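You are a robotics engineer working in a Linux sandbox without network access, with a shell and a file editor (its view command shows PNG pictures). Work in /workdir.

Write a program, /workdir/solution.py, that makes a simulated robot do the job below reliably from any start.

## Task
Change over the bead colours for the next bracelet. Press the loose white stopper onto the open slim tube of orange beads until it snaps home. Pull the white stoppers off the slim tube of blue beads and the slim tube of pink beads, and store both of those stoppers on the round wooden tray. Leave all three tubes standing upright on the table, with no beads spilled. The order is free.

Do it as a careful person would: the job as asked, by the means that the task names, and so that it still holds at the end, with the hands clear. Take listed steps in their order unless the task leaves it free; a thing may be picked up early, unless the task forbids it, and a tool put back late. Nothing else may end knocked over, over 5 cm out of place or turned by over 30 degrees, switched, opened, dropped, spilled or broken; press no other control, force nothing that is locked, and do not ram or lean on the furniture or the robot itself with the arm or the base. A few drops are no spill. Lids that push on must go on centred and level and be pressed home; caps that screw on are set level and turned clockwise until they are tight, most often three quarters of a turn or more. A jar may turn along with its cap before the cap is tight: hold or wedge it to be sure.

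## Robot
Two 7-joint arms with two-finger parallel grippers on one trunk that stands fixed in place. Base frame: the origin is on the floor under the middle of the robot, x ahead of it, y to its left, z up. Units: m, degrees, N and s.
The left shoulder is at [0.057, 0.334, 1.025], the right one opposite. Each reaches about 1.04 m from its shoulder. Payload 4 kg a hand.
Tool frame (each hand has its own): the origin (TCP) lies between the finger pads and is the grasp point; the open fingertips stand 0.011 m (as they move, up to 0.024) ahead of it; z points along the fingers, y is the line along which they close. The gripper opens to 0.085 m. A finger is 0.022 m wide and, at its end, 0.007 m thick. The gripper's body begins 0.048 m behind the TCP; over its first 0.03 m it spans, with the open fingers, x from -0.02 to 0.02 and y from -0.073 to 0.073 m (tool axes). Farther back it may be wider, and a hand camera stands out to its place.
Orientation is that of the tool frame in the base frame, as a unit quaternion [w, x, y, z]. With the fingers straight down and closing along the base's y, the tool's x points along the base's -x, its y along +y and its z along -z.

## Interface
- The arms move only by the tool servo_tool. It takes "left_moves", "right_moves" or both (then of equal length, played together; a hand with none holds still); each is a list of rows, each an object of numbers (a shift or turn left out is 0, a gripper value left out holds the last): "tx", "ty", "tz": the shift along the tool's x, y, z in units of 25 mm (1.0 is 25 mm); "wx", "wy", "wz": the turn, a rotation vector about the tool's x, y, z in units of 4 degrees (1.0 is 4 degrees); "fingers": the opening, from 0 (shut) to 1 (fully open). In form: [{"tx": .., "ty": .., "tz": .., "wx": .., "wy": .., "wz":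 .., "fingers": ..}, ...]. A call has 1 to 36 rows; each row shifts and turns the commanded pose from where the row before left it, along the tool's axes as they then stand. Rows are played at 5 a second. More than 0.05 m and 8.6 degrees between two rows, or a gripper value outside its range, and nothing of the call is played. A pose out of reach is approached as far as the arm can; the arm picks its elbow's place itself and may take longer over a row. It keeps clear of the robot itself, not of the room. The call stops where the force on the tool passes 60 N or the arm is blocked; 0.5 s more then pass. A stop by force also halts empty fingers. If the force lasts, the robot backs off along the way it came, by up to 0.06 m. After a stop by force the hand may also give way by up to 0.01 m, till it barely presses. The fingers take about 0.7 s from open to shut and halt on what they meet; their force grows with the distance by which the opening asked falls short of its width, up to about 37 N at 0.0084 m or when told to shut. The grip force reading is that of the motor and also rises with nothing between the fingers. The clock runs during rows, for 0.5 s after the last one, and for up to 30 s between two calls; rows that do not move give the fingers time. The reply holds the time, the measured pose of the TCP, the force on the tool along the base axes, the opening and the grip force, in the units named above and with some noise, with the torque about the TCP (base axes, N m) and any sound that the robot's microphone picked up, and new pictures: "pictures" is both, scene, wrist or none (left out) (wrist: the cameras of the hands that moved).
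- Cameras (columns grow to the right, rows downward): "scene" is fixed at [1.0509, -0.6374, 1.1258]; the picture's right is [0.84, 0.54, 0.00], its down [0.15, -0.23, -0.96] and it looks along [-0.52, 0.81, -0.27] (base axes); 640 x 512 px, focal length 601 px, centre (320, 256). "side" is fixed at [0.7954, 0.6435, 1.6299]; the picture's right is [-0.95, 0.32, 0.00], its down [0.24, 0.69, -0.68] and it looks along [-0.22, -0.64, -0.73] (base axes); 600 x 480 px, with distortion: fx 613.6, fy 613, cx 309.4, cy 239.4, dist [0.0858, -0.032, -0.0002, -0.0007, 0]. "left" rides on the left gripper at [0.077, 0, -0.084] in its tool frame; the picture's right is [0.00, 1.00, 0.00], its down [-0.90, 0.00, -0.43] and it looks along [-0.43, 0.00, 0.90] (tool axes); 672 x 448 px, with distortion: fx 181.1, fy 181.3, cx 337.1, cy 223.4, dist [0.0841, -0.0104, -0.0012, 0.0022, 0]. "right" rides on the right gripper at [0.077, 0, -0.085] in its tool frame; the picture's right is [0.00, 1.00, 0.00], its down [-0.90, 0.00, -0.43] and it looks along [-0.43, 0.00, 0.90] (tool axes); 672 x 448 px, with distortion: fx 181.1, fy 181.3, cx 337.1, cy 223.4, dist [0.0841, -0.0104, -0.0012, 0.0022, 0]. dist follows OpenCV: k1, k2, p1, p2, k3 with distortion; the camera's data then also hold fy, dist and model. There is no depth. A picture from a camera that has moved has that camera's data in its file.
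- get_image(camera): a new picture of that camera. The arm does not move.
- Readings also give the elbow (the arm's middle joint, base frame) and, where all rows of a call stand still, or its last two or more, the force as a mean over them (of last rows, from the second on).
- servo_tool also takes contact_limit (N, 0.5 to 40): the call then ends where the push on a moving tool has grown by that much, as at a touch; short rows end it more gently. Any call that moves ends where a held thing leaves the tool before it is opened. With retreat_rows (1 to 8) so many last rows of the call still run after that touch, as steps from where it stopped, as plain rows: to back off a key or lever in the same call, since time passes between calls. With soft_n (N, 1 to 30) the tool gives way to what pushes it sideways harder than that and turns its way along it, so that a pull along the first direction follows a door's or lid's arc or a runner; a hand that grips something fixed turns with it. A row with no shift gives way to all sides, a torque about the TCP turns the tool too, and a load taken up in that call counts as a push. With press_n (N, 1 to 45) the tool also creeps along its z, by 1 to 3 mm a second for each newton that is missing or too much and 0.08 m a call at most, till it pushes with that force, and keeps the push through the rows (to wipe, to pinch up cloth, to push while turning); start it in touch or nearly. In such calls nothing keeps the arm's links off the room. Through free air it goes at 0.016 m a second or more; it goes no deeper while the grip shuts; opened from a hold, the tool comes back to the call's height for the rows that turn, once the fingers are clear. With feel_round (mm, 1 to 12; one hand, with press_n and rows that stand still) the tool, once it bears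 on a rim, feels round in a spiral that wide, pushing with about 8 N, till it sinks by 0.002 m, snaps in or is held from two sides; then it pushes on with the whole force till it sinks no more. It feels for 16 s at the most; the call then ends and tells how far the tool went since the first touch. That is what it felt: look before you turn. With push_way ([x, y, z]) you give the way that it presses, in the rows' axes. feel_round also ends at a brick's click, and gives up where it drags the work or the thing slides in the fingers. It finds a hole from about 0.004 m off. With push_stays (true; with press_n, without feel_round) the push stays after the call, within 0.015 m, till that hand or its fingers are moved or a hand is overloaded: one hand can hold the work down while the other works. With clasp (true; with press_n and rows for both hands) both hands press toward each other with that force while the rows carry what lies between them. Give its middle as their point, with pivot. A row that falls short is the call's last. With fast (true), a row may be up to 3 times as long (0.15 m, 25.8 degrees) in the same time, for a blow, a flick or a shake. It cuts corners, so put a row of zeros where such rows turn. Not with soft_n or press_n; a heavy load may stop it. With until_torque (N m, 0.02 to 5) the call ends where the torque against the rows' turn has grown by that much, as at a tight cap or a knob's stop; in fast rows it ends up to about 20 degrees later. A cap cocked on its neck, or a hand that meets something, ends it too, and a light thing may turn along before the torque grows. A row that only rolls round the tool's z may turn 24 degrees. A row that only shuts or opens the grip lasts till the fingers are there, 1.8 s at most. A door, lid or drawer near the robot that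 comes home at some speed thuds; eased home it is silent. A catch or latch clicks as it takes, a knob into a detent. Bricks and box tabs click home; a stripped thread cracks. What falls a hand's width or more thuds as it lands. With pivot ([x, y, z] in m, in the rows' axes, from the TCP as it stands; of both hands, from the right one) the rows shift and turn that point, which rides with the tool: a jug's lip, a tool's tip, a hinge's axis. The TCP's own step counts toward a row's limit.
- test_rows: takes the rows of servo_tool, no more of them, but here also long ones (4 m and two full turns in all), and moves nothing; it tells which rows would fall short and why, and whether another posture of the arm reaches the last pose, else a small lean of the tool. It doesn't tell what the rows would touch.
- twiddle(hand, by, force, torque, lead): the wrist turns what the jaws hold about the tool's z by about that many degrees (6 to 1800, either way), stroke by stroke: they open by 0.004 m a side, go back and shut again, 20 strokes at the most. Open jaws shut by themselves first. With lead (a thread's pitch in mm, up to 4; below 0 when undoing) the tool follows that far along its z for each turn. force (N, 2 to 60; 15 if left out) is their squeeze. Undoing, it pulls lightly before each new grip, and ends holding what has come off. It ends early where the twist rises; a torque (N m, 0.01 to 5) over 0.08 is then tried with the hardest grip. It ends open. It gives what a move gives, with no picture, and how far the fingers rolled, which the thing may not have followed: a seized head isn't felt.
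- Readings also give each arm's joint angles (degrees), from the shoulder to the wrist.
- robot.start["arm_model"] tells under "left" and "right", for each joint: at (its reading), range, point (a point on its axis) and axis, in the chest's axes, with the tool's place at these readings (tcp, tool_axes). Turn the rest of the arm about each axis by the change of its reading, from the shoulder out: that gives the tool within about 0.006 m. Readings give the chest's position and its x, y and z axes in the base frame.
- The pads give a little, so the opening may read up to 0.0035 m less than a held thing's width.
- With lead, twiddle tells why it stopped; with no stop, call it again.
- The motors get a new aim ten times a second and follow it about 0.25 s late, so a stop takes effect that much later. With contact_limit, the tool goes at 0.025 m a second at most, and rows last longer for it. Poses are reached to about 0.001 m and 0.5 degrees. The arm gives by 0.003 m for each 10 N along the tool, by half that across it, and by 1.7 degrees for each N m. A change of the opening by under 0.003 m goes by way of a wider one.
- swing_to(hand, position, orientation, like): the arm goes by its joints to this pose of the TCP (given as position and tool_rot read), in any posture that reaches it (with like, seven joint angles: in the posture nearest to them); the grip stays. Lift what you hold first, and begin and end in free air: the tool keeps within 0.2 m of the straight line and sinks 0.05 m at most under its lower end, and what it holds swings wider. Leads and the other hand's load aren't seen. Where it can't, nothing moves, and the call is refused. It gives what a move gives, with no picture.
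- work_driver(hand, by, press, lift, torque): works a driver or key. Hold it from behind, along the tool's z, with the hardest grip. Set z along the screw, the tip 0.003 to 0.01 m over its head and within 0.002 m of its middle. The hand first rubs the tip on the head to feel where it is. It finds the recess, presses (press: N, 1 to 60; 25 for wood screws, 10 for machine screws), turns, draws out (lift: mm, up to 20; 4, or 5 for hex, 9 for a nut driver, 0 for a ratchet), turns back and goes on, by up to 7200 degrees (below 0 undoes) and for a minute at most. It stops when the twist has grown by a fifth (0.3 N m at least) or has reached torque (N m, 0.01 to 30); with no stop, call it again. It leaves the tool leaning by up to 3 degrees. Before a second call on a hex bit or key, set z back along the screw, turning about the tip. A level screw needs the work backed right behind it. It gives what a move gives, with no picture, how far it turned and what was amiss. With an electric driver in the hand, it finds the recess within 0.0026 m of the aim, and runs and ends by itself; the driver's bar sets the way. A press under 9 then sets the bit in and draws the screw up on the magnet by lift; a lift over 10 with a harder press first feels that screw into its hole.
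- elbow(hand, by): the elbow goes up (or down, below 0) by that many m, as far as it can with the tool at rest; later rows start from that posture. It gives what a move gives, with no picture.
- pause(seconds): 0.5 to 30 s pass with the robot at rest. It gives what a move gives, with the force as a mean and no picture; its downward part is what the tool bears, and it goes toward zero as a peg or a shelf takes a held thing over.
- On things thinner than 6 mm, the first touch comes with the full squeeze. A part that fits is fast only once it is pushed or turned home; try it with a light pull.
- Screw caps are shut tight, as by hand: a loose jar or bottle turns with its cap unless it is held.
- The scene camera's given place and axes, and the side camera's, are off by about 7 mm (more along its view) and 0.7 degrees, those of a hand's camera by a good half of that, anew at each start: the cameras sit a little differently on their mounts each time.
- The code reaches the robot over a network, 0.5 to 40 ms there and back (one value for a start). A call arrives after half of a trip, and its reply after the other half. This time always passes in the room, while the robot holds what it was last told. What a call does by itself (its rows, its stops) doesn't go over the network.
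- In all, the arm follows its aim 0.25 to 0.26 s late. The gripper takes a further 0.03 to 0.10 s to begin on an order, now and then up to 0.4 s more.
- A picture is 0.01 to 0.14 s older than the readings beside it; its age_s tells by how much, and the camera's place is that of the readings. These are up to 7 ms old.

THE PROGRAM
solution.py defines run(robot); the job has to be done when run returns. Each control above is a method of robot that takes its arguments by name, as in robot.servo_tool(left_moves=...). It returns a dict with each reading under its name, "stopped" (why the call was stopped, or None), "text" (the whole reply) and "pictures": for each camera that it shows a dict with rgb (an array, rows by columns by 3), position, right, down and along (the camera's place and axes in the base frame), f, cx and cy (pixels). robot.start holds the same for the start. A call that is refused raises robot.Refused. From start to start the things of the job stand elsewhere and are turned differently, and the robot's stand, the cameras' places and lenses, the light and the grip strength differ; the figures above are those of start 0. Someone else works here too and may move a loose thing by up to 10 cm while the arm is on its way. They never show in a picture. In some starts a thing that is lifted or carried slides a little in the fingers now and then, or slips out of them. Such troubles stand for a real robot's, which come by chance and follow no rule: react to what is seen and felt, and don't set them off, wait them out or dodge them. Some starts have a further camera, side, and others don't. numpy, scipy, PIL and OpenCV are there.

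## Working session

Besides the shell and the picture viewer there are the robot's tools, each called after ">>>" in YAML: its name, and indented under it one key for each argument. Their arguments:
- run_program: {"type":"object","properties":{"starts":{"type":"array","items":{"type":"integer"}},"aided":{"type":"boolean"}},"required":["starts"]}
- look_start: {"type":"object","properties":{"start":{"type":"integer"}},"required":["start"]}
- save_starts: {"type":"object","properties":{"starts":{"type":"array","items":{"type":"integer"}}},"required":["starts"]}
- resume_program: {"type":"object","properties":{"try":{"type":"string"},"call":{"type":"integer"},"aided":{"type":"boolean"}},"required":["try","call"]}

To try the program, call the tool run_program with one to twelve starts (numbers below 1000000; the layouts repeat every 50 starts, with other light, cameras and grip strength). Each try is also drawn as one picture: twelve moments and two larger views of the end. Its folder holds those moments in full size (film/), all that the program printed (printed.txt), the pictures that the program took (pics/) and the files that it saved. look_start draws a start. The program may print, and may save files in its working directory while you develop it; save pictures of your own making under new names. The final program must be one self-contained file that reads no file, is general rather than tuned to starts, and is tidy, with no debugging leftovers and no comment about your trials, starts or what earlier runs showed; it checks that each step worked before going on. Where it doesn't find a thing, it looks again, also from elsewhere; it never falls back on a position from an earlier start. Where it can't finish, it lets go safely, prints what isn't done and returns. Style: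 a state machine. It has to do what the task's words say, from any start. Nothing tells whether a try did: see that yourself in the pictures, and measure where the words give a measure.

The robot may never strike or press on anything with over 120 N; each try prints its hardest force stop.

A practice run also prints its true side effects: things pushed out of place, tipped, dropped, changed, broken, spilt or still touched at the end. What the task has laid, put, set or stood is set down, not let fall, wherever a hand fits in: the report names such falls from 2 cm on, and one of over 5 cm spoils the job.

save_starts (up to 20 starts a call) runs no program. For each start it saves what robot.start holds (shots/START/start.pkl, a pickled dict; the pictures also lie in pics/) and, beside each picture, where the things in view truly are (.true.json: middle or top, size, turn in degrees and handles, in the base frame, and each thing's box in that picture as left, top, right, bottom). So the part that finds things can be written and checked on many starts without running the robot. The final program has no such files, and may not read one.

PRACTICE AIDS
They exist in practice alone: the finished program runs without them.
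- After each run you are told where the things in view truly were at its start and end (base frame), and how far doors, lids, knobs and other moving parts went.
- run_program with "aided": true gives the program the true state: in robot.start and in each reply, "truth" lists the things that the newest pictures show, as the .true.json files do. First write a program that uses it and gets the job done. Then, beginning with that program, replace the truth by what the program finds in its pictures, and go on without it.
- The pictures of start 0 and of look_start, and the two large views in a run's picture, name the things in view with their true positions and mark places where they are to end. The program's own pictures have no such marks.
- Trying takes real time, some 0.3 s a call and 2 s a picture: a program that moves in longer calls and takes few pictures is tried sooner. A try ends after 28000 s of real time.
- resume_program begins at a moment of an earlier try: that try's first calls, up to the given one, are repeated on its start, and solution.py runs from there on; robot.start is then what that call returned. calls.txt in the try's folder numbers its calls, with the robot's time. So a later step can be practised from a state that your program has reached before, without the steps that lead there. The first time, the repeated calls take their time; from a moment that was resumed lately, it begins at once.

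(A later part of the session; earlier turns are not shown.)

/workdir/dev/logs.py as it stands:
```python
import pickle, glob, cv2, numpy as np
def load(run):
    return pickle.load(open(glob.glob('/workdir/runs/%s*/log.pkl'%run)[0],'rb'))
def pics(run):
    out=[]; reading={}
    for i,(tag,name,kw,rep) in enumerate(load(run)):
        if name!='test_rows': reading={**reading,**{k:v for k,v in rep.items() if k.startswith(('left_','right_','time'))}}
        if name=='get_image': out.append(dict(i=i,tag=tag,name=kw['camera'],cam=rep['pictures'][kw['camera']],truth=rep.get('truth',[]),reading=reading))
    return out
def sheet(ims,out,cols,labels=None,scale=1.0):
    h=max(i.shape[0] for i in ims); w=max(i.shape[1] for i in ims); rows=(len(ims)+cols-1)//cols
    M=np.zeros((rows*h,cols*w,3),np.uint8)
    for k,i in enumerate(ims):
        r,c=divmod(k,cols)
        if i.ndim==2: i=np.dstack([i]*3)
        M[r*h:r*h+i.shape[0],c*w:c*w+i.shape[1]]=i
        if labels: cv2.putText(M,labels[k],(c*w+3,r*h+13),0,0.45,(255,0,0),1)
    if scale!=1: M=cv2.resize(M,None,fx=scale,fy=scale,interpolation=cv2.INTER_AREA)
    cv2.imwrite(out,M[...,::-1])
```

```bash
cd /workdir; sed -n 1130,1683p dev/final.py
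```

```text
class Job:
    """Each state is the method of that name; it returns the next state or raises a Setback."""

    def __init__(self, robot):
        self.rig = Rig(robot)
        self.eyes = Eyes(self.rig)
        self.scene = Scene()
        self.todo = list(COLOURS)
        self.where = {"orange": Where.TABLE, "blue": Where.TUBE, "pink": Where.TUBE}
        self.rounds = self.strikes = 0
        self.dead_ends = 0      # ways that were out of reach since a stopper was last gripped
        self.lanes = {}         # for each hand that is down: its lane and the opening to leave with
        self.grip = None        # the hold on a stopper, while a hand has one
        self.grasp = self.stance = self.move = self.berth = None
        self.tugs = TUGS
        self.evidence = None    # how well each of RESTS matches the loose stopper
        self.untouched = True   # the loose stopper has not been handled yet
        self.last_place = None  # where the stopper in turn last left a hand
        self.decoys = []        # places where something looked like a moved tube
        self.misses = []        # places where a stopper was expected in vain

    def run(self):
        state = State.WAKE
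        while state is not State.DONE:
            try:
                state = getattr(self, state.name.lower())()
            except (Setback, self.rig.robot.Refused) as setback:
                print(f"{state.name}: {setback}")
                self.strikes += 1
                if state is State.LET_GO:
                    break
                state = State.RECOVER if self.strikes <= MOST_STRIKES else State.LET_GO
        self.report()

    def report(self):
        undone = [GOALS[colour] for colour in COLOURS if self.where[colour] is not Where.HOME]
        undone += [f"the {colour} tube is seen standing" for colour in COLOURS if colour not in self.scene.tubes]
        print("Not done: " + "; ".join(undone) if undone else "The job is done.")

    @property
    def colour(self):
        """The tube whose stopper is in turn."""
        return self.todo[0]

    # -------------------------------------------------------------- looking about and deciding

    def wake(self):
        for hand in HANDS:
            self.rig.swing(hand, OUTLOOKS[0][hand])
        return State.SURVEY

    def survey(self):
        scene, middle = self.scene, np.array([0.72, 0.0])
        tubes, tray, vase, overview = {}, None, None, None
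        for views in self.outlooks():
            overview = overview or views
            for colour in set(COLOURS) - set(tubes):
                xy, scores = find_tube(views, colour, middle, 0.56)
                unmoved = xy is not None and np.linalg.norm(xy - scene.tubes.get(colour, np.inf)) < 0.015
                if scores.sum() > (0.55 if unmoved else 0.85):
                    tubes[colour] = xy
            xy, score = find_tray(views, middle, 0.5)
            if tray is None and score > 0.4:
                tray, vase = xy, find_vase(views, xy)
            if len(tubes) == len(COLOURS) and tray is not None:
                break
        scene.tubes, scene.tray, scene.vase, self.berth = tubes, tray, vase, None
        scene.covered, scene.edge = table_map(overview, tubes.values())
        self.rig.edge = scene.edge
        return State.CHOOSE

    def choose(self):
        self.strikes = 0
        if not self.todo:
            return State.CHECK
        scene, colour, where = self.scene, self.colour, self.where[self.colour]
        at_tube = colour == "orange" or where is Where.TUBE
        at_tray = colour != "orange" or where is Where.TRAY
        self.rounds += 1
        if where is Where.HOME:
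            return self.next_stopper()
        if self.rounds > MOST_ROUNDS:
            return self.give_up("too many attempts")
        if (at_tube and colour not in scene.tubes) or (at_tray and scene.tray is None):
            return self.give_up("its tube or the tray is nowhere to be seen")
        if where is Where.TRAY:
            return State.FETCH
        if where is Where.TABLE and scene.loose is None:
            return State.FIND
        if colour != "orange" and self.berth is None:
            return State.SCOUT
        if where is Where.HAND and (self.grip.hand != UPPER or self.dead_ends > 1 or (at_tube and not self.grip.level)):
            return State.LAY_DOWN
        if at_tube:
            self.stance, room = best_stance(scene, colour, [self.grip.lean] if self.grip else PINCH_LEANS)
            if self.grip is None and self.plan_shift(lambda then: best_stance(then, colour)[1], ENOUGH, SCANT):
                return State.SHIFT
            if room < SCANT:
                return State.LAY_DOWN if self.grip else self.clear_way()
        if where is Where.TABLE:
            return self.plan_grasp()
        return State.HOLD if at_tube else State.STORE

    def plan_shift(self, room_in, *needs):
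        """Whether shifting a tube would give one of the needed rooms, the first if it can."""
        present = room_in(self.scene)
        moves = (best_shift(self.scene, room_in, needed + 0.002) for needed in needs if present < needed)
        self.move = next(filter(None, moves), None)
        return self.move is not None

    def clear_way(self):
        """No one shift gives room at the tube in turn: first make room for a hand to move that tube itself."""
        if self.plan_shift(lambda then: room_to_hold(then, self.colour), 2 * ENOUGH, ENOUGH):
            return State.SHIFT
        return self.give_up("no room at its tube")

    def plan_grasp(self):
        """Choose the most useful kind of grasp that there is room for."""
        scene = self.scene
        tilt, bearing = likeliest_rest(self.evidence)
        if self.colour != "orange":
            kinds = [plain_grasps([UPPER], (55.0, 45.0, 25.0), LOW_GRIP)]
        elif tilt == 0:
            leans = [lean for lean in PINCH_LEANS
                     if lean == self.stance.pinch[1] or best_stance(scene, "orange", [lean])[1] >= ENOUGH]
            kinds = [plain_grasps([UPPER], leans, LOW_GRIP)]
        else:
            full, half = ((60.0, -15.0), (55.0, -20.0)), ((55.0, 8.0), (40.0, -7.0))
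            swings = [full] * (tilt > 90) + [half] * (tilt < 180)
            kinds = [turning_grasps(tilt, bearing, leans) for leans in swings]
        anyhow = plain_grasps(HANDS, (55.0, 30.0, 10.0, -10.0), LOW_GRIP)
        for grasps, needed in [*zip(kinds, itertools.repeat(0.008)), (anyhow, LEAST_ROOM)]:
            self.grasp, room = best_grasp(scene, scene.loose, grasps, bearing if 0 < tilt < 180 else None)
            if room >= needed:
                return State.INSPECT
        if self.plan_shift(lambda then: best_grasp(then, scene.loose, anyhow)[1], ENOUGH):
            return State.SHIFT
        self.grasp, room = best_grasp(scene, scene.loose, plain_grasps(HANDS, (45.0, 30.0), HIGH_TOUCH))
        if room >= SCANT:
            return State.INSPECT
        self.misses += [scene.loose] * MOST_MISSES
        return State.FIND

    def next_stopper(self):
        self.todo.pop(0)
        self.rounds, self.last_place, self.berth, self.tugs = 0, None, None, TUGS
        self.scene.loose = None
        self.scene.forget_attempts()
        return State.CHOOSE

    def give_up(self, reason):
        if self.grip and self.rounds <= MOST_ROUNDS + MOST_STRIKES:
            self.rounds = max(self.rounds, MOST_ROUNDS)
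            return State.LAY_DOWN
        print(f"Giving up on the {self.colour} tube's stopper: {reason}")
        return State.LET_GO if self.grip else self.next_stopper()

    def scout(self):
        count = len(self.look_at_tray())
        way, room = best_tray_lane(self.scene, more_to_come=len(self.todo) > 1)
        if room >= LEAST_ROOM:
            self.berth = Berth(way, count)
            return State.CHOOSE
        if self.grip:
            return State.LAY_DOWN
        if self.plan_shift(lambda then: best_tray_lane(then, more_to_come=False)[1], SCANT):
            return State.SHIFT
        raise Setback("no free spot on the tray")

    def find(self):
        scene, best = self.scene, (FAINT_SIGHTING, None, None)
        for number, views in enumerate(self.outlooks()):
            for xy, strength in stopper_sightings(views, scene):
                matches = [match_stopper(view, xy, 0.006)[0] for view in views]
                misses = sum(np.linalg.norm(xy - miss) < 0.02 for miss in self.misses)
                likely = self.last_place is not None and np.linalg.norm(xy - self.last_place) < 0.15
                merit = strength * np.max(matches) * 1.5 ** (likely - misses) * (misses < MOST_MISSES)
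                if merit > best[0]:
                    best = merit, xy, np.sum(matches, 0)
            if best[0] > SURE_SIGHTING:
                break
            if number == 0 and self.found_off_table():
                return State.CHOOSE
        _, scene.loose, self.evidence = best
        if scene.loose is None:
            return self.give_up("it is nowhere to be seen")
        self.evidence[0] += 0.6 * self.untouched
        return State.CHOOSE

    def found_off_table(self):
        """Whether the stopper in turn has come to rest on the tray or on its own tube."""
        if self.scene.tray is not None and len(self.look_at_tray()) > self.stored():
            self.where[self.colour] = Where.TRAY if self.colour == "orange" else Where.HOME
        elif self.colour in self.scene.tubes and self.is_stoppered(self.colour):
            self.where[self.colour] = Where.TUBE
        return self.where[self.colour] is not Where.TABLE

    def check(self):
        self.survey()
        if self.where["orange"] is Where.HOME and "orange" in self.scene.tubes and not self.is_stoppered("orange"):
            self.where["orange"] = Where.TABLE
            self.todo.append("orange")
            return State.CHOOSE
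        self.rig.go_over({})
        return State.DONE

    # -------------------------------------------------------------- handling a loose stopper

    def inspect(self):
        scene, hand = self.scene, self.grasp.hand
        tilt, bearing = likeliest_rest(self.evidence)
        self.go_over({hand: np.vstack(grasp_lanes(self.grasp, scene.loose))}, {hand: PINCH_OPENING})
        views = self.eyes.views()
        self.confirm_surroundings(views)
        self.sight_loose(views[hand], close=False)
        self.descend({hand: (grasp_lanes(self.grasp, scene.loose)[0], PINCH_OPENING)}, "loose")
        self.sight_loose(self.eyes.view(hand), close=True)
        seen_tilt, seen_bearing = likeliest_rest(self.evidence)
        if self.grasp.z > TABLE + LOW_GRIP:
            return State.DRAG
        if self.colour == "orange" and (seen_tilt != tilt or abs(wrapped(seen_bearing - bearing)) > 12):
            return State.WITHDRAW
        self.lanes[hand] = grasp_lanes(self.grasp, scene.loose)[0], PINCH_OPENING
        return State.PICK if self.grasp.pick == self.grasp.put else State.TURN

    def sight_loose(self, view, close):
        """Refine the loose stopper's place and rest. From close by it lies in the hand's shadow and looks duller."""
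        matches, places = match_stopper(view, self.scene.loose, 0.007 if close else 0.014)
        warm = close or warm_spots(view, at_height(places[[matches.argmax()]], TABLE + 0.009), [])[0] > 0.01
        if matches.max() < (0.5 if close else 0.8) or not warm:
            self.misses.append(self.scene.loose)
            self.scene.loose = None
            raise Setback("no stopper where one was seen")
        self.evidence = self.evidence + matches
        self.scene.loose = places[self.evidence.argmax()]

    def pick(self):
        hand, heading, lean, _, z = self.grasp
        near, there = pinch_lane(self.scene.loose, z, heading, lean)[1:]
        xy, self.scene.loose, self.untouched = self.scene.loose, None, False
        self.rig.move({hand: [near]}, SLOW)
        level = likeliest_rest(self.evidence)[0] == 0 and lean in PINCH_LEANS
        self.pinch(hand, there, np.append(xy, TABLE + rest_height(0)), level)
        self.where[self.colour] = Where.HAND
        self.rig.move({hand: [near]}, SLOW)
        return State.WITHDRAW

    def turn(self):
        hand, heading, _, lean, z = self.grasp
        near, there = pinch_lane(self.scene.loose, z, heading, lean)[1:]
        self.pick()
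        self.rig.move({hand: [near]}, SLOW)
        self.set_down(there, PINCH_OPENING)
        self.rig.move({hand: [near]}, SLOW)
        return State.WITHDRAW

    def drag(self):
        rig, (hand, heading, lean, _, _) = self.rig, self.grasp
        xy, self.scene.loose, self.untouched = self.scene.loose, None, False
        touch = pose_with([-0.011, 0.0, fingertip(0.0)], [*xy, TABLE + 0.006], heading, lean)
        rig.grip(hand, 0.0)
        rig.move({hand: [shifted(touch, 0.024 * UP)]}, SLOW)
        if rig.feel_toward(hand, touch, CREEP, 3.0):
            rig.push_down(hand, 3, along=best_drag(self.scene, xy))
        rig.move({hand: [shifted(rig.pose[hand], 0.025 * UP)]}, SLOW)
        self.last_place = xy
        return State.WITHDRAW

    def fetch(self):
        self.where[self.colour] = Where.TABLE
        for xy in self.look_at_tray():
            plan = best_fetch(self.scene, xy)
            if plan:
                hand, way = plan
                self.go_over({hand: way}, {hand: FETCH_OPENING})
                self.descend({hand: (way, FETCH_OPENING)})
                self.pinch(hand, way[2], np.append(xy, TABLE + TRAY_FLOOR + rest_height(0)), level=False)
                self.where[self.colour] = Where.HAND
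                return State.WITHDRAW
        return self.give_up("it can't be taken off the tray")

    def lay_down(self):
        hand = self.grip.hand
        way = best_resting_lane(self.scene, hand, self.grip.lean)
        if way is None:
            raise Setback("no open spot on the table")
        self.go_over({hand: way})
        self.confirm_surroundings(self.eyes.views())
        self.descend({hand: (way, PINCH_OPENING)})
        self.set_down(way[2], PINCH_OPENING)
        self.scene.rested.append(self.last_place)
        return State.WITHDRAW

    def store(self):
        (way, before), self.berth = self.berth, None
        self.go_over({UPPER: way})
        self.confirm_surroundings(self.eyes.views())
        self.descend({UPPER: (way, RELEASE_OPENING)})
        tray, score = find_tray([self.eyes.view(UPPER)], self.scene.tray, 0.03)
        if score < 0.25 or np.linalg.norm(tray - self.scene.tray) > 0.008:
            raise Setback("the tray is not where it was")
        self.set_down(way[2], RELEASE_OPENING)
        self.withdraw()
        if len(self.look_at_tray()) > before:
            self.where[self.colour] = Where.HOME
        return State.CHOOSE

    # -------------------------------------------------------------- working at a tube

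    def shift(self):
        rig, (colour, hand, hold, goal) = self.rig, self.move
        self.take_tube(colour, hand, lambda xy: {hand: hold_lane(xy, *hold)})
        way, opening = self.lanes[hand]
        raised = shifted(way[2], 0.003 * UP)
        carry = steps([way[2], raised, shifted(raised, [*(goal - self.scene.tubes[colour]), 0])], GENTLE)
        stopped = rig.play({hand: carry})
        rig.feel_toward(hand, shifted(rig.pose[hand], -0.005 * UP), CREEP, 3.0)
        self.lanes[hand] = shifted(way, [*(rig.pose[hand] - way[2])[:2], 0]), opening
        if stopped:
            raise Setback(stopped)
        self.withdraw()
        return State.SURVEY

    def hold(self):
        self.take_tube(self.colour, HOLDER, lambda xy: stance_lanes(self.stance, xy))
        return State.PRESS if self.colour == "orange" else State.PULL

    def press(self):
        rig, way = self.rig, self.lanes[UPPER][0]
        mouth = np.append(self.scene.tubes["orange"], MOUTH)
        carried, rig.sounds = self.grip is not None, ""
        if not carried:
            self.pinch(UPPER, shifted(way[2], (DEEP_GRIP + 0.002) * UP), mouth + (0.001 + HEAD_H / 2) * UP, level=True)
        for spiral in (4, 7) if carried else ():
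            if not self.grip_is_firm():
                break
            for _ in range(2):
                miss = mouth + (0.005 + rest_height(0)) * UP - self.head_place()
                rig.move({UPPER: [shifted(rig.pose[UPPER], miss)]}, SLOW)
            rig.push_down(UPPER, 20, feel_round=spiral)
            if "snap" in rig.sounds or self.plug_depth() > 0.002:
                break
        if "snap" not in rig.sounds and rig.width(UPPER) > LEAST_WIDTH:
            if self.plug_depth() < 0.002:
                self.grip = self.grip._replace(level=False)
                return State.WITHDRAW
            rig.push_down(UPPER, 30)
        self.release(PINCH_OPENING)
        rig.move({UPPER: way[1:2]}, SLOW)
        if "snap" in rig.sounds:
            self.where["orange"] = Where.HOME
        else:
            self.where["orange"] = Where.TUBE if shows_stopper(self.eyes.view(HOLDER), mouth[:2]) else Where.TABLE
        return State.WITHDRAW

    def pull(self):
        rig, xy, way = self.rig, self.scene.tubes[self.colour], self.lanes[UPPER][0]
        tug, self.tugs = self.tugs[0], self.tugs[::-1]
        there = shifted(way[2], (DEEP_GRIP - tug.depth) * UP)
        rig.play({HOLDER: shifted(rig.pose[HOLDER], -HOLD_DOWN * UP)[None]})
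        self.pinch(UPPER, there, np.append(xy, MOUTH + HEAD_H / 2), level=True, opening=tug.opening)
        stopped = rig.feel_toward(UPPER, way[1], GENTLE, tug.limit)
        if not stopped and rig.force(UPPER) < 3.0 and rig.grip(UPPER, 0.0) > LEAST_WIDTH:
            self.where[self.colour] = Where.HAND
            return State.WITHDRAW
        if rig.width(UPPER) > max(LEAST_WIDTH, tug.opening + 0.001):
            rig.feel_toward(UPPER, there, GENTLE, 15.0)
        self.release(PINCH_OPENING)
        rig.move({UPPER: way[1:2]}, SLOW)
        if not shows_stopper(self.eyes.view(HOLDER), xy):
            self.where[self.colour] = Where.TABLE
        return State.WITHDRAW

    def withdraw(self):
        rig = self.rig
        self.notice_loss()
        for hand in sorted(self.lanes, key=HANDS.index):
            way, opening = self.lanes[hand]
            if rig.width(hand) < opening - 0.004 and not self.carries(hand):
                rig.grip(hand, 0.024, (0.024 + opening) / 2, opening)
            if rig.pose[hand][2] < way[1, 2] + 0.01 and np.abs(rig.pose[hand] - way[1]).max() > 0.003:
                rig.move({hand: way[1:2]}, SLOW)
        if self.lanes:
            rig.move({hand: way[:1] for hand, (way, _) in self.lanes.items()}, STEADY)
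        self.lanes = {}
        self.notice_loss()
        return State.CHOOSE

    def recover(self):
        if not self.notice_loss():
            for hand, (way, _) in self.lanes.items():
                self.scene.failed[hand].append(way[2])
        self.withdraw()
        return State.SURVEY

    def let_go(self):
        rig = self.rig
        for hand in HANDS:
            if rig.loaded(hand) and not self.carries(hand):
                rig.grip(hand, 0.024, 0.035, HOLD_OPENING)
            rig.feel_toward(hand, shifted(rig.pose[hand], max(HOVER_Z - rig.pose[hand][2], 0.0) * UP), SLOW, 5.0)
        self.lanes = {}
        self.scene.forget_attempts()
        if self.grip:
            self.lay_down()
            self.withdraw()
        return State.DONE

    # -------------------------------------------------------------- steps that the states share

    def outlooks(self):
        """Go from one outlook to the next, and give both cameras' views from each."""
        rig = self.rig
        for poses in OUTLOOKS:
            short = rig.go_over({hand: rig.kept_over_table(hand, pose)[None] for hand, pose in poses.items()})
            for hand in HANDS if poses is OUTLOOKS[0] and not short else ():
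                rig.freshen(hand)
            yield list(self.eyes.views().values())

    def go_over(self, ways, openings=None):
        """Hover over the ways; one that can't be taken is not chosen again."""
        short = self.rig.go_over(ways, openings)
        for hand in set(short) & set(ways):
            self.scene.failed[hand].append(ways[hand][-1])
        if short:
            self.dead_ends += 1
            raise Setback("out of reach")

    def descend(self, lanes, *but):
        """Come down the lanes to just short of their ends, if they are still clear."""
        for hand, (way, opening) in lanes.items():
            if self.scene.margins(hand, way, opening, self.scene.obstacles(*but))[0] < 0.002:
                self.scene.failed[hand].append(way[2])
                raise Setback("the way down is not clear")
        self.lanes = lanes
        self.rig.move({hand: way[:2] for hand, (way, _) in lanes.items()}, STEADY)

    def confirm_surroundings(self, views):
        """Make sure that no tube, nor the tray, shows somewhere else than it was last seen."""
        views, scene = list(views.values()), self.scene
        for colour, xy in scene.tubes.items():
            if find_tube(views, colour, xy, 0.02)[1].max() < 0.4:
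                there, scores = find_tube(views, colour, xy, 0.13, self.decoys)
                if scores.max() > 0.6:
                    self.decoys.append(there)
                    raise Setback(f"the {colour} tube may have been moved")
        if scene.tray is not None:
            tray, score = find_tray(views, scene.tray, 0.13)
            if score > 0.4 and np.linalg.norm(tray - scene.tray) > 0.035:
                raise Setback("the tray has been moved")

    def is_stoppered(self, colour):
        """Look at the top of a tube from close by."""
        hand, pose = tube_lookout(self.scene.tubes[colour])
        self.go_over({hand: pose[None]})
        return shows_stopper(self.eyes.view(hand), self.scene.tubes[colour])

    def stored(self):
        return sum(self.where[colour] is Where.HOME for colour in ("blue", "pink"))

    def look_at_tray(self):
        """Look down on the tray, note its place and what covers it, and return the places of the stoppers on it."""
        scene = self.scene
        self.go_over({UPPER: np.array([[*(scene.tray - 0.135 * unit(-50.0)[:2]), HOVER_Z, -50.0, 42.0]])})
        view = self.eyes.view(UPPER)
        tray, score = find_tray([view], scene.tray, 0.13)
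        if score < 0.5 or np.linalg.norm(tray - scene.tray) > 0.025:
            raise Setback("the tray is not where it was")
        scene.tray, scene.vase = tray, find_vase([view], tray)
        scene.on_tray, stoppers = tray_contents(view, tray, scene.vase)
        return stoppers

    def take_tube(self, colour, hand, lanes_at):
        """Come down beside a tube, correcting by sight, and shut a hand round it."""
        rig, scene = self.rig, self.scene

        def sight(view, reach):
            xy, scores = find_tube([view], colour, scene.tubes[colour], reach)
            if scores.max() < 0.45:
                scene.failed[hand].append(lanes_at(scene.tubes[colour])[hand][2])
                raise Setback(f"the {colour} tube is not where it was")
            scene.tubes[colour] = xy
            return {each: (way, HOLD_OPENING if each == hand else PINCH_OPENING) for each, way in lanes_at(xy).items()}

        self.go_over(lanes_at(scene.tubes[colour]), {hand: HOLD_OPENING})
        views = self.eyes.views()
        self.confirm_surroundings(views)
        self.descend(sight(views[hand], 0.025), colour)
        self.lanes = sight(self.eyes.view(hand), 0.012)
        rig.move({each: way[1:2] for each, (way, _) in self.lanes.items()}, SLOW)
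        rig.move({hand: self.lanes[hand][0][2:]}, SLOW)
        if not 0.015 < rig.grip(hand, 0.030, 0.022, 0.0) < 0.022:
            raise Setback("the fingers found no tube")
        position, turn = rig.measured(hand)
        across = turn[:2, 1]
        scene.tubes[colour] = scene.tubes[colour] + across * (across @ (position[:2] - scene.tubes[colour]))

    def pinch(self, hand, pose, head, level, opening=0.0):
        """Come down round a stopper, whose head is at a known place, and shut the fingers on it toward an opening."""
        rig, (_, wide) = self.rig, self.lanes[hand]
        if abs(rig.width(hand) - wide) > 0.003:
            rig.grip(hand, wide)
        stopped = rig.feel_toward(hand, pose, GENTLE, 5.0)
        if stopped:
            raise Setback(stopped)
        if not max(LEAST_WIDTH, opening + 0.001) < rig.grip(hand, 0.028, 0.022, opening) < 0.024:
            self.where[self.colour] = Where.TABLE
            raise Setback("the fingers found no stopper")
        position, turn = rig.measured(hand)
        level = level and rig.width(hand) > FULL_WIDTH
        self.grip = Grip(hand, pose[4], rig.width(hand), level, turn.T @ (head - position) * [1, 0, 1])
        self.dead_ends = 0

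    def carries(self, hand):
        return self.grip is not None and self.grip.hand == hand

    def head_place(self):
        position, turn = self.rig.measured(self.grip.hand)
        return position + turn @ self.grip.head

    def plug_depth(self):
        """How far the held stopper's plug is below the mouth of a tube."""
        return MOUTH + rest_height(0) - self.head_place()[2]

    def grip_is_firm(self):
        """A stopper that has slid in the fingers lets them shut a little further."""
        return self.rig.width(self.grip.hand) > self.grip.width - 0.0008

    def notice_loss(self):
        """Whether the stopper has left the fingers; it is then to be looked for."""
        lost = self.grip is not None and self.rig.width(self.grip.hand) < LEAST_WIDTH
        if lost:
            self.release(PINCH_OPENING)
        return lost

    def release(self, opening):
        hand, self.grip = self.grip.hand, None
        self.last_place = self.rig.pose[hand][:2]
        if self.where[self.colour] is Where.HAND:
            self.where[self.colour] = Where.TABLE
        self.rig.grip(hand, 0.024, (0.024 + opening) / 2, opening)

    def set_down(self, pose, opening):
        """Lower the held stopper until it or the fingers touch, and let go."""
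        hand = self.grip.hand
        self.rig.move({hand: [shifted(pose, 0.014 * UP)]}, SLOW)
        self.rig.feel_toward(hand, shifted(pose, -0.001 * UP), CREEP, 3.0)
        self.release(opening)


def run(robot):
    Job(robot).run()
```

>>> run_program:
  starts: [1203,1208,1213,1218,1222,1227,1231,1236]

```text
start 1203: the program ran to its end; ended at 483 s after 370 calls; force stops 0; side effects: none; picture: runs/030_start1203/film.png
truly, at the start (base frame, m): seed bead tube middle [0.902, -0.14, 0.8], turned -60.0 degrees; seed bead tube middle [0.617, -0.03, 0.8], turned -165.0 degrees; round wooden tray middle [0.884, 0.031, 0.766], turned -150.0 degrees; seed bead tube middle [0.679, 0.342, 0.8], turned 43.0 degrees; bead tube stopper middle [0.617, -0.03, 0.842], turned -165.0 degrees; bead tube stopper middle [0.679, 0.342, 0.842], turned 43.0 degrees; bead tube stopper middle [0.67, -0.12, 0.767], turned -90.0 degrees
truly, at the end (base frame, m): seed bead tube middle [0.886, -0.173, 0.8], turned -55.0 degrees; seed bead tube middle [0.618, -0.029, 0.8], turned -165.0 degrees; round wooden tray middle [0.884, 0.031, 0.766], turned -150.0 degrees; seed bead tube middle [0.681, 0.343, 0.8], turned 42.0 degrees; polished cabochon stone middle [0.825, -0.47, 0.765], turned -90.0 degrees; round medallion blank middle [0.82, -0.555, 0.762], turned -90.0 degrees
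truly, parts that move: tool drawer slides from 0 (shut) to 320 (open) mm: 0 at the start, 0 to 0 on the way, 0 at the end; round nose pliers handle turns from 0 (shut) to 13 (open) degrees: -0 at the start, -0 to -0 on the way, -0 at the end; spinner switch turns from -20 (shut) to 20 (open) degrees: -20 at the start, -20 to -20 on the way, -20 at the end
HOLD: stopped in row 11 (left hand): the held thing left the tool; the commanded pose is now the measured one
HOLD: stopped in row 12 (left hand): the held thing left the tool; the commanded pose is now the measured one
The job is done.

start 1208: the program ran to its end; ended at 202 s after 149 calls; force stops 0; side effects: none; picture: runs/030_start1208/film.png
truly, at the start (base frame, m): seed bead tube middle [0.776, -0.24, 0.8], turned 12.0 degrees; seed bead tube middle [0.695, 0.178, 0.8], turned 53.0 degrees; round wooden tray middle [0.884, 0.031, 0.766], turned -150.0 degrees; seed bead tube middle [0.655, 0.353, 0.8], turned 35.0 degrees; bead tube stopper middle [0.655, 0.353, 0.842], turned 35.0 degrees; bead tube stopper middle [0.695, 0.178, 0.842], turned 53.0 degrees
truly, at the end (base frame, m): seed bead tube middle [0.777, -0.241, 0.8], turned 11.0 degrees; seed bead tube middle [0.697, 0.178, 0.8], turned 52.0 degrees; round wooden tray middle [0.884, 0.031, 0.766], turned -150.0 degrees; seed bead tube middle [0.655, 0.355, 0.8], turned 34.0 degrees; bead tube stopper middle [0.777, -0.241, 0.842], turned -139.0 degrees; polished cabochon stone middle [0.825, -0.47, 0.765], turned -90.0 degrees; round medallion blank middle [0.82, -0.555, 0.762], turned -90.0 degrees
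truly, parts that move: tool drawer slides from 0 (shut) to 320 (open) mm: 0 at the start, 0 to 0 on the way, 0 at the end; round nose pliers handle turns from 0 (shut) to 13 (open) degrees: -0 at the start, -0 to -0 on the way, -0 at the end; spinner switch turns from -20 (shut) to 20 (open) degrees: -20 at the start, -20 to -20 on the way, -20 at the end
WITHDRAW: stopped in row 6 (left hand): the held thing left the tool; the commanded pose is now the measured one
The job is done.

start 1213: the program ran to its end; ended at 172 s after 134 calls; force stops 0; side effects: none; picture: runs/030_start1213/film.png
truly, at the start (base frame, m): seed bead tube middle [0.665, -0.158, 0.8], turned 12.0 degrees; seed bead tube middle [0.853, 0.236, 0.8], turned -60.0 degrees; round wooden tray middle [0.884, 0.081, 0.766], turned -150.0 degrees; seed bead tube middle [0.743, 0.066, 0.8], turned 76.0 degrees; bead tube stopper middle [0.743, 0.066, 0.842], turned 76.0 degrees
truly, at the end (base frame, m): seed bead tube middle [0.664, -0.157, 0.8], turned 11.0 degrees; seed bead tube middle [0.854, 0.236, 0.8], turned -61.0 degrees; round wooden tray middle [0.884, 0.081, 0.766], turned -150.0 degrees; seed bead tube middle [0.744, 0.067, 0.8], turned 76.0 degrees; bead tube stopper middle [0.664, -0.157, 0.842], turned -100.0 degrees; round medallion blank middle [0.82, -0.505, 0.762], turned -90.0 degrees; polished cabochon stone middle [0.825, -0.42, 0.765], turned -90.0 degrees
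truly, parts that move: tool drawer slides from 0 (shut) to 320 (open) mm: 0 at the start, 0 to 0 on the way, 0 at the end; round nose pliers handle turns from 0 (shut) to 13 (open) degrees: -0 at the start, -0 to -0 on the way, -0 at the end
The job is done.

start 1218: the program ran to its end; ended at 204 s after 139 calls; force stops 0; side effects: none; picture: runs/030_start1218/film.png
truly, at the start (base frame, m): seed bead tube middle [0.539, -0.044, 0.8], turned -81.0 degrees; seed bead tube middle [0.658, 0.221, 0.8], turned 19.0 degrees; round wooden tray middle [0.784, 0.031, 0.766], turned -150.0 degrees; seed bead tube middle [0.525, 0.163, 0.8], turned -76.0 degrees; bead tube stopper middle [0.525, 0.163, 0.842], turned -76.0 degrees; bead tube stopper middle [0.658, 0.221, 0.842], turned 19.0 degrees; bead tube stopper middle [0.57, -0.12, 0.767], turned -90.0 degrees; resin pendant middle [0.753, 0.306, 0.763], turned -60.0 degrees; resin pendant middle [0.765, 0.352, 0.763], turned -85.0 degrees; long beading needle middle [0.752, 0.014, 0.826], turned -153.0 degrees; long beading needle middle [0.752, 0.013, 0.827], turned -152.0 degrees; resin pendant middle [0.753, 0.399, 0.763], turned -110.0 degrees; long beading needle middle [0.755, 0.012, 0.827], turned -153.0 degrees; glue tube cap middle [0.728, 0.041, 0.77], turned -48.0 degrees; small glue tube middle [0.757, 0.066, 0.771], turned -48.0 degrees; round nose pliers handle middle [0.808, 0.221, 0.764], turned to -0.0 degrees (shut 0.0, open 13.0)
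truly, at the end (base frame, m): seed bead tube middle [0.537, -0.045, 0.8], turned -83.0 degrees; seed bead tube middle [0.66, 0.221, 0.8], turned 18.0 degrees; round wooden tray middle [0.784, 0.031, 0.766], turned -150.0 degrees; seed bead tube middle [0.526, 0.164, 0.8], turned -75.0 degrees; polished cabochon stone middle [0.725, -0.47, 0.765], turned -90.0 degrees; round medallion blank middle [0.72, -0.555, 0.762], turned -90.0 degrees; polished cabochon stone middle [0.75, -0.51, 0.765], turned -90.0 degrees; resin pendant middle [0.753, 0.399, 0.763], turned -110.0 degrees; brass ring middle [0.74, 0.545, 0.762], turned -90.0 degrees; silver bangle middle [0.775, 0.485, 0.763], turned -90.0 degrees; resin pendant middle [0.765, 0.352, 0.763], turned -85.0 degrees; resin pendant middle [0.753, 0.306, 0.763], turned -60.0 degrees; round medallion blank middle [0.765, -0.59, 0.762], turned -90.0 degrees; measuring jug middle [0.775, 0.655, 0.832], turned 95.0 degrees; bead tube stopper middle [0.537, -0.045, 0.842], turned -180.0 degrees
truly, parts that move: round nose pliers handle turns from 0 (shut) to 13 (open) degrees: -0 at the start, -0 to -0 on the way, -0 at the end
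The job is done.

start 1222: the program ran to its end; ended at 160 s after 118 calls; force stops 0; side effects: none; picture: runs/030_start1222/film.png
truly, at the start (base frame, m): seed bead tube middle [0.658, -0.232, 0.8], turned 5.0 degrees; seed bead tube middle [0.726, 0.024, 0.8], turned 13.0 degrees; round wooden tray middle [0.884, 0.031, 0.766], turned -150.0 degrees; seed bead tube middle [0.707, 0.292, 0.8], turned 122.0 degrees; bead tube stopper middle [0.707, 0.292, 0.842], turned 122.0 degrees; bead tube stopper middle [0.67, -0.12, 0.767], turned -90.0 degrees; bead tube stopper middle [0.726, 0.024, 0.842], turned 13.0 degrees
truly, at the end (base frame, m): seed bead tube middle [0.658, -0.232, 0.8], turned 5.0 degrees; seed bead tube middle [0.726, 0.024, 0.8], turned 13.0 degrees; round wooden tray middle [0.884, 0.031, 0.766], turned -150.0 degrees; seed bead tube middle [0.708, 0.292, 0.8], turned 123.0 degrees; bead tube stopper middle [0.658, -0.232, 0.842], turned -100.0 degrees; polished cabochon stone middle [0.825, -0.47, 0.765], turned -90.0 degrees; round medallion blank middle [0.82, -0.555, 0.762], turned -90.0 degrees
truly, parts that move: tool drawer slides from 0 (shut) to 320 (open) mm: 0 at the start, 0 to 0 on the way, 0 at the end; round nose pliers handle turns from 0 (shut) to 13 (open) degrees: -0 at the start, -0 to -0 on the way, -0 at the end; spinner switch turns from -20 (shut) to 20 (open) degrees: -20 at the start, -20 to -20 on the way, -20 at the end
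The job is done.

start 1227: the program ran to its end; ended at 192 s after 152 calls; force stops 0; side effects: none; picture: runs/030_start1227/film.png
truly, at the start (base frame, m): seed bead tube middle [0.64, -0.257, 0.8], turned -178.0 degrees; seed bead tube middle [0.498, -0.143, 0.8], turned -101.0 degrees; round wooden tray middle [0.834, 0.081, 0.766], turned -150.0 degrees; seed bead tube middle [0.613, 0.207, 0.8], turned 55.0 degrees; bead tube stopper middle [0.613, 0.207, 0.842], turned 55.0 degrees; bead tube stopper middle [0.498, -0.143, 0.842], turned -101.0 degrees; long beading needle middle [0.801, 0.064, 0.826], turned -153.0 degrees; long beading needle middle [0.802, 0.064, 0.826], turned -153.0 degrees; long beading needle middle [0.802, 0.063, 0.827], turned -152.0 degrees; long beading needle middle [0.805, 0.062, 0.827], turned -153.0 degrees; bead tube stopper middle [0.62, -0.07, 0.767], turned -90.0 degrees; glue tube cap middle [0.778, 0.091, 0.77], turned -48.0 degrees; glue tube cap middle [0.795, 0.085, 0.77], turned -48.0 degrees; small glue tube middle [0.807, 0.116, 0.771], turned -48.0 degrees; small flowered vase middle [0.799, 0.053, 0.789], turned -150.0 degrees; small glue tube middle [0.823, 0.11, 0.769], turned -48.0 degrees
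truly, at the end (base frame, m): seed bead tube middle [0.639, -0.257, 0.8], turned -177.0 degrees; seed bead tube middle [0.498, -0.143, 0.8], turned -101.0 degrees; round wooden tray middle [0.834, 0.081, 0.766], turned -150.0 degrees; seed bead tube middle [0.612, 0.209, 0.8], turned 55.0 degrees; bead tube stopper middle [0.639, -0.257, 0.842], turned -100.0 degrees; round medallion blank middle [0.77, -0.505, 0.762], turned -90.0 degrees; polished cabochon stone middle [0.775, -0.42, 0.765], turned -90.0 degrees; polished cabochon stone middle [0.8, -0.46, 0.765], turned -90.0 degrees; resin pendant middle [0.803, 0.449, 0.763], turned -110.0 degrees; resin pendant middle [0.803, 0.356, 0.763], turned -60.0 degrees; resin pendant middle [0.815, 0.402, 0.763], turned -85.0 degrees; brass ring middle [0.79, 0.595, 0.762], turned -90.0 degrees; round medallion blank middle [0.815, -0.54, 0.762], turned -90.0 degrees; silver bangle middle [0.825, 0.535, 0.763], turned -90.0 degrees
truly, parts that move: tool drawer slides from 0 (shut) to 320 (open) mm: 0 at the start, 0 to 0 on the way, 0 at the end; round nose pliers handle turns from 0 (shut) to 13 (open) degrees: -0 at the start, -0 to -0 on the way, -0 at the end
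STORE: stopped in row 16 (left hand): the held thing left the tool; the commanded pose is now the measured one
The job is done.

start 1231: the program ran to its end; ended at 204 s after 139 calls; force stops 0; side effects: none; picture: runs/030_start1231/film.png
truly, at the start (base frame, m): seed bead tube middle [0.799, -0.257, 0.8], turned -63.0 degrees; seed bead tube middle [0.904, -0.07, 0.8], turned 102.0 degrees; round wooden tray middle [0.884, 0.081, 0.766], turned -150.0 degrees; seed bead tube middle [0.76, 0.047, 0.8], turned 117.0 degrees; bead tube stopper middle [0.76, 0.047, 0.842], turned 117.0 degrees; bead tube stopper middle [0.67, -0.07, 0.767], turned -90.0 degrees
truly, at the end (base frame, m): seed bead tube middle [0.799, -0.257, 0.8], turned -63.0 degrees; seed bead tube middle [0.798, -0.071, 0.8], turned 102.0 degrees; round wooden tray middle [0.884, 0.081, 0.766], turned -150.0 degrees; seed bead tube middle [0.762, 0.046, 0.8], turned 117.0 degrees; bead tube stopper middle [0.799, -0.257, 0.842], turned -81.0 degrees; round medallion blank middle [0.82, -0.505, 0.762], turned -90.0 degrees; polished cabochon stone middle [0.825, -0.42, 0.765], turned -90.0 degrees; resin pendant middle [0.853, 0.449, 0.763], turned -110.0 degrees
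truly, parts that move: tool drawer slides from 0 (shut) to 320 (open) mm: 0 at the start, 0 to 0 on the way, 0 at the end; round nose pliers handle turns from 0 (shut) to 13 (open) degrees: -0 at the start, -0 to -0 on the way, -0 at the end; spinner switch turns from -20 (shut) to 20 (open) degrees: -20 at the start, -20 to -20 on the way, -20 at the end
The job is done.

start 1236: the program ran to its end; ended at 175 s after 118 calls; force stops 0; side effects: none; picture: runs/030_start1236/film.png
truly, at the start (base frame, m): seed bead tube middle [0.835, -0.215, 0.8], turned -3.0 degrees; seed bead tube middle [0.769, 0.217, 0.8], turned 11.0 degrees; round wooden tray middle [0.834, 0.031, 0.766], turned -150.0 degrees; seed bead tube middle [0.61, 0.04, 0.8], turned -133.0 degrees; bead tube stopper middle [0.61, 0.04, 0.842], turned -133.0 degrees; bead tube stopper middle [0.62, -0.12, 0.767], turned -90.0 degrees; bead tube stopper middle [0.769, 0.217, 0.842], turned 11.0 degrees
truly, at the end (base frame, m): seed bead tube middle [0.835, -0.215, 0.8], turned -6.0 degrees; seed bead tube middle [0.768, 0.219, 0.8], turned 11.0 degrees; round wooden tray middle [0.834, 0.031, 0.766], turned -150.0 degrees; seed bead tube middle [0.61, 0.041, 0.8], turned -132.0 degrees; polished cabochon stone middle [0.775, -0.47, 0.765], turned -90.0 degrees; round medallion blank middle [0.77, -0.555, 0.762], turned -90.0 degrees; resin pendant middle [0.803, 0.399, 0.763], turned -110.0 degrees; brass ring middle [0.79, 0.545, 0.762], turned -90.0 degrees; polished cabochon stone middle [0.8, -0.51, 0.765], turned -90.0 degrees; resin pendant middle [0.815, 0.352, 0.763], turned -85.0 degrees; silver bangle middle [0.825, 0.485, 0.763], turned -90.0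 degrees; resin pendant middle [0.803, 0.306, 0.763], turned -60.0 degrees; round medallion blank middle [0.815, -0.59, 0.762], turned -90.0 degrees; measuring jug middle [0.825, 0.655, 0.832], turned 95.0 degrees
truly, parts that move: tool drawer slides from 0 (shut) to 320 (open) mm: 0 at the start, 0 to 0 on the way, 0 at the end; round nose pliers handle turns from 0 (shut) to 13 (open) degrees: -0 at the start, -0 to -0 on the way, -0 at the end; spinner switch turns from -20 (shut) to 20 (open) degrees: -20 at the start, -20 to -20 on the way, -20 at the end
The job is done.
```

```bash
cd /workdir/dev; export OMP_NUM_THREADS=1; cat audit2.py; python audit2.py 030
```

```text
import sys,glob,json
from logs import sheet
from final import *
def load(f):
    j=json.load(open(f[:-3]+'json')); j=j.get('camera',j) if isinstance(j.get('camera'),dict) else j
    p={k:(np.array(v) if isinstance(v,list) else v) for k,v in j.items()}; p['rgb']=cv2.imread(f)[...,::-1].copy(); return p
def crop(p,point,half,size=(170,170)):
    v=View(p); c=v.project(np.array(point)); n=max(int(half*181/((np.array(point)-v.position)@v.turn[:,2])),6)
    return cv2.resize(cv2.getRectSubPix(p['rgb'],(2*n,2*n),tuple(map(float,c))),size,interpolation=cv2.INTER_CUBIC)
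T=[];L=[]
for d in sorted(glob.glob('/workdir/runs/%s_*'%sys.argv[1])):
    F=sorted(f for f in glob.glob(d+'/pics/*.png') if '/000_' not in f); P=[load(f) for f in F[-8:]]
    last,sv=P[-1],P[-3:-1]; V=[View(p) for p in sv]
    tubes={c:find_tube(V,c,np.array([.72,0]),.56)[0] for c in COLOURS}; tray=find_tray(V,np.array([.72,0]),.5)[0]
    T+=[crop(P[-4],[*tray,TABLE],.08),crop(last,[*tubes['orange'],.81],.055)]; L+=[d.split('start')[1],'orange']
    for c in('blue','pink'):
        T.append(crop(min(sv,key=lambda p:np.linalg.norm(p['position'][:2]-tubes[c])),[*tubes[c],.805],.06)); L.append(c)
sheet(T,'m1.png',8,L)
```

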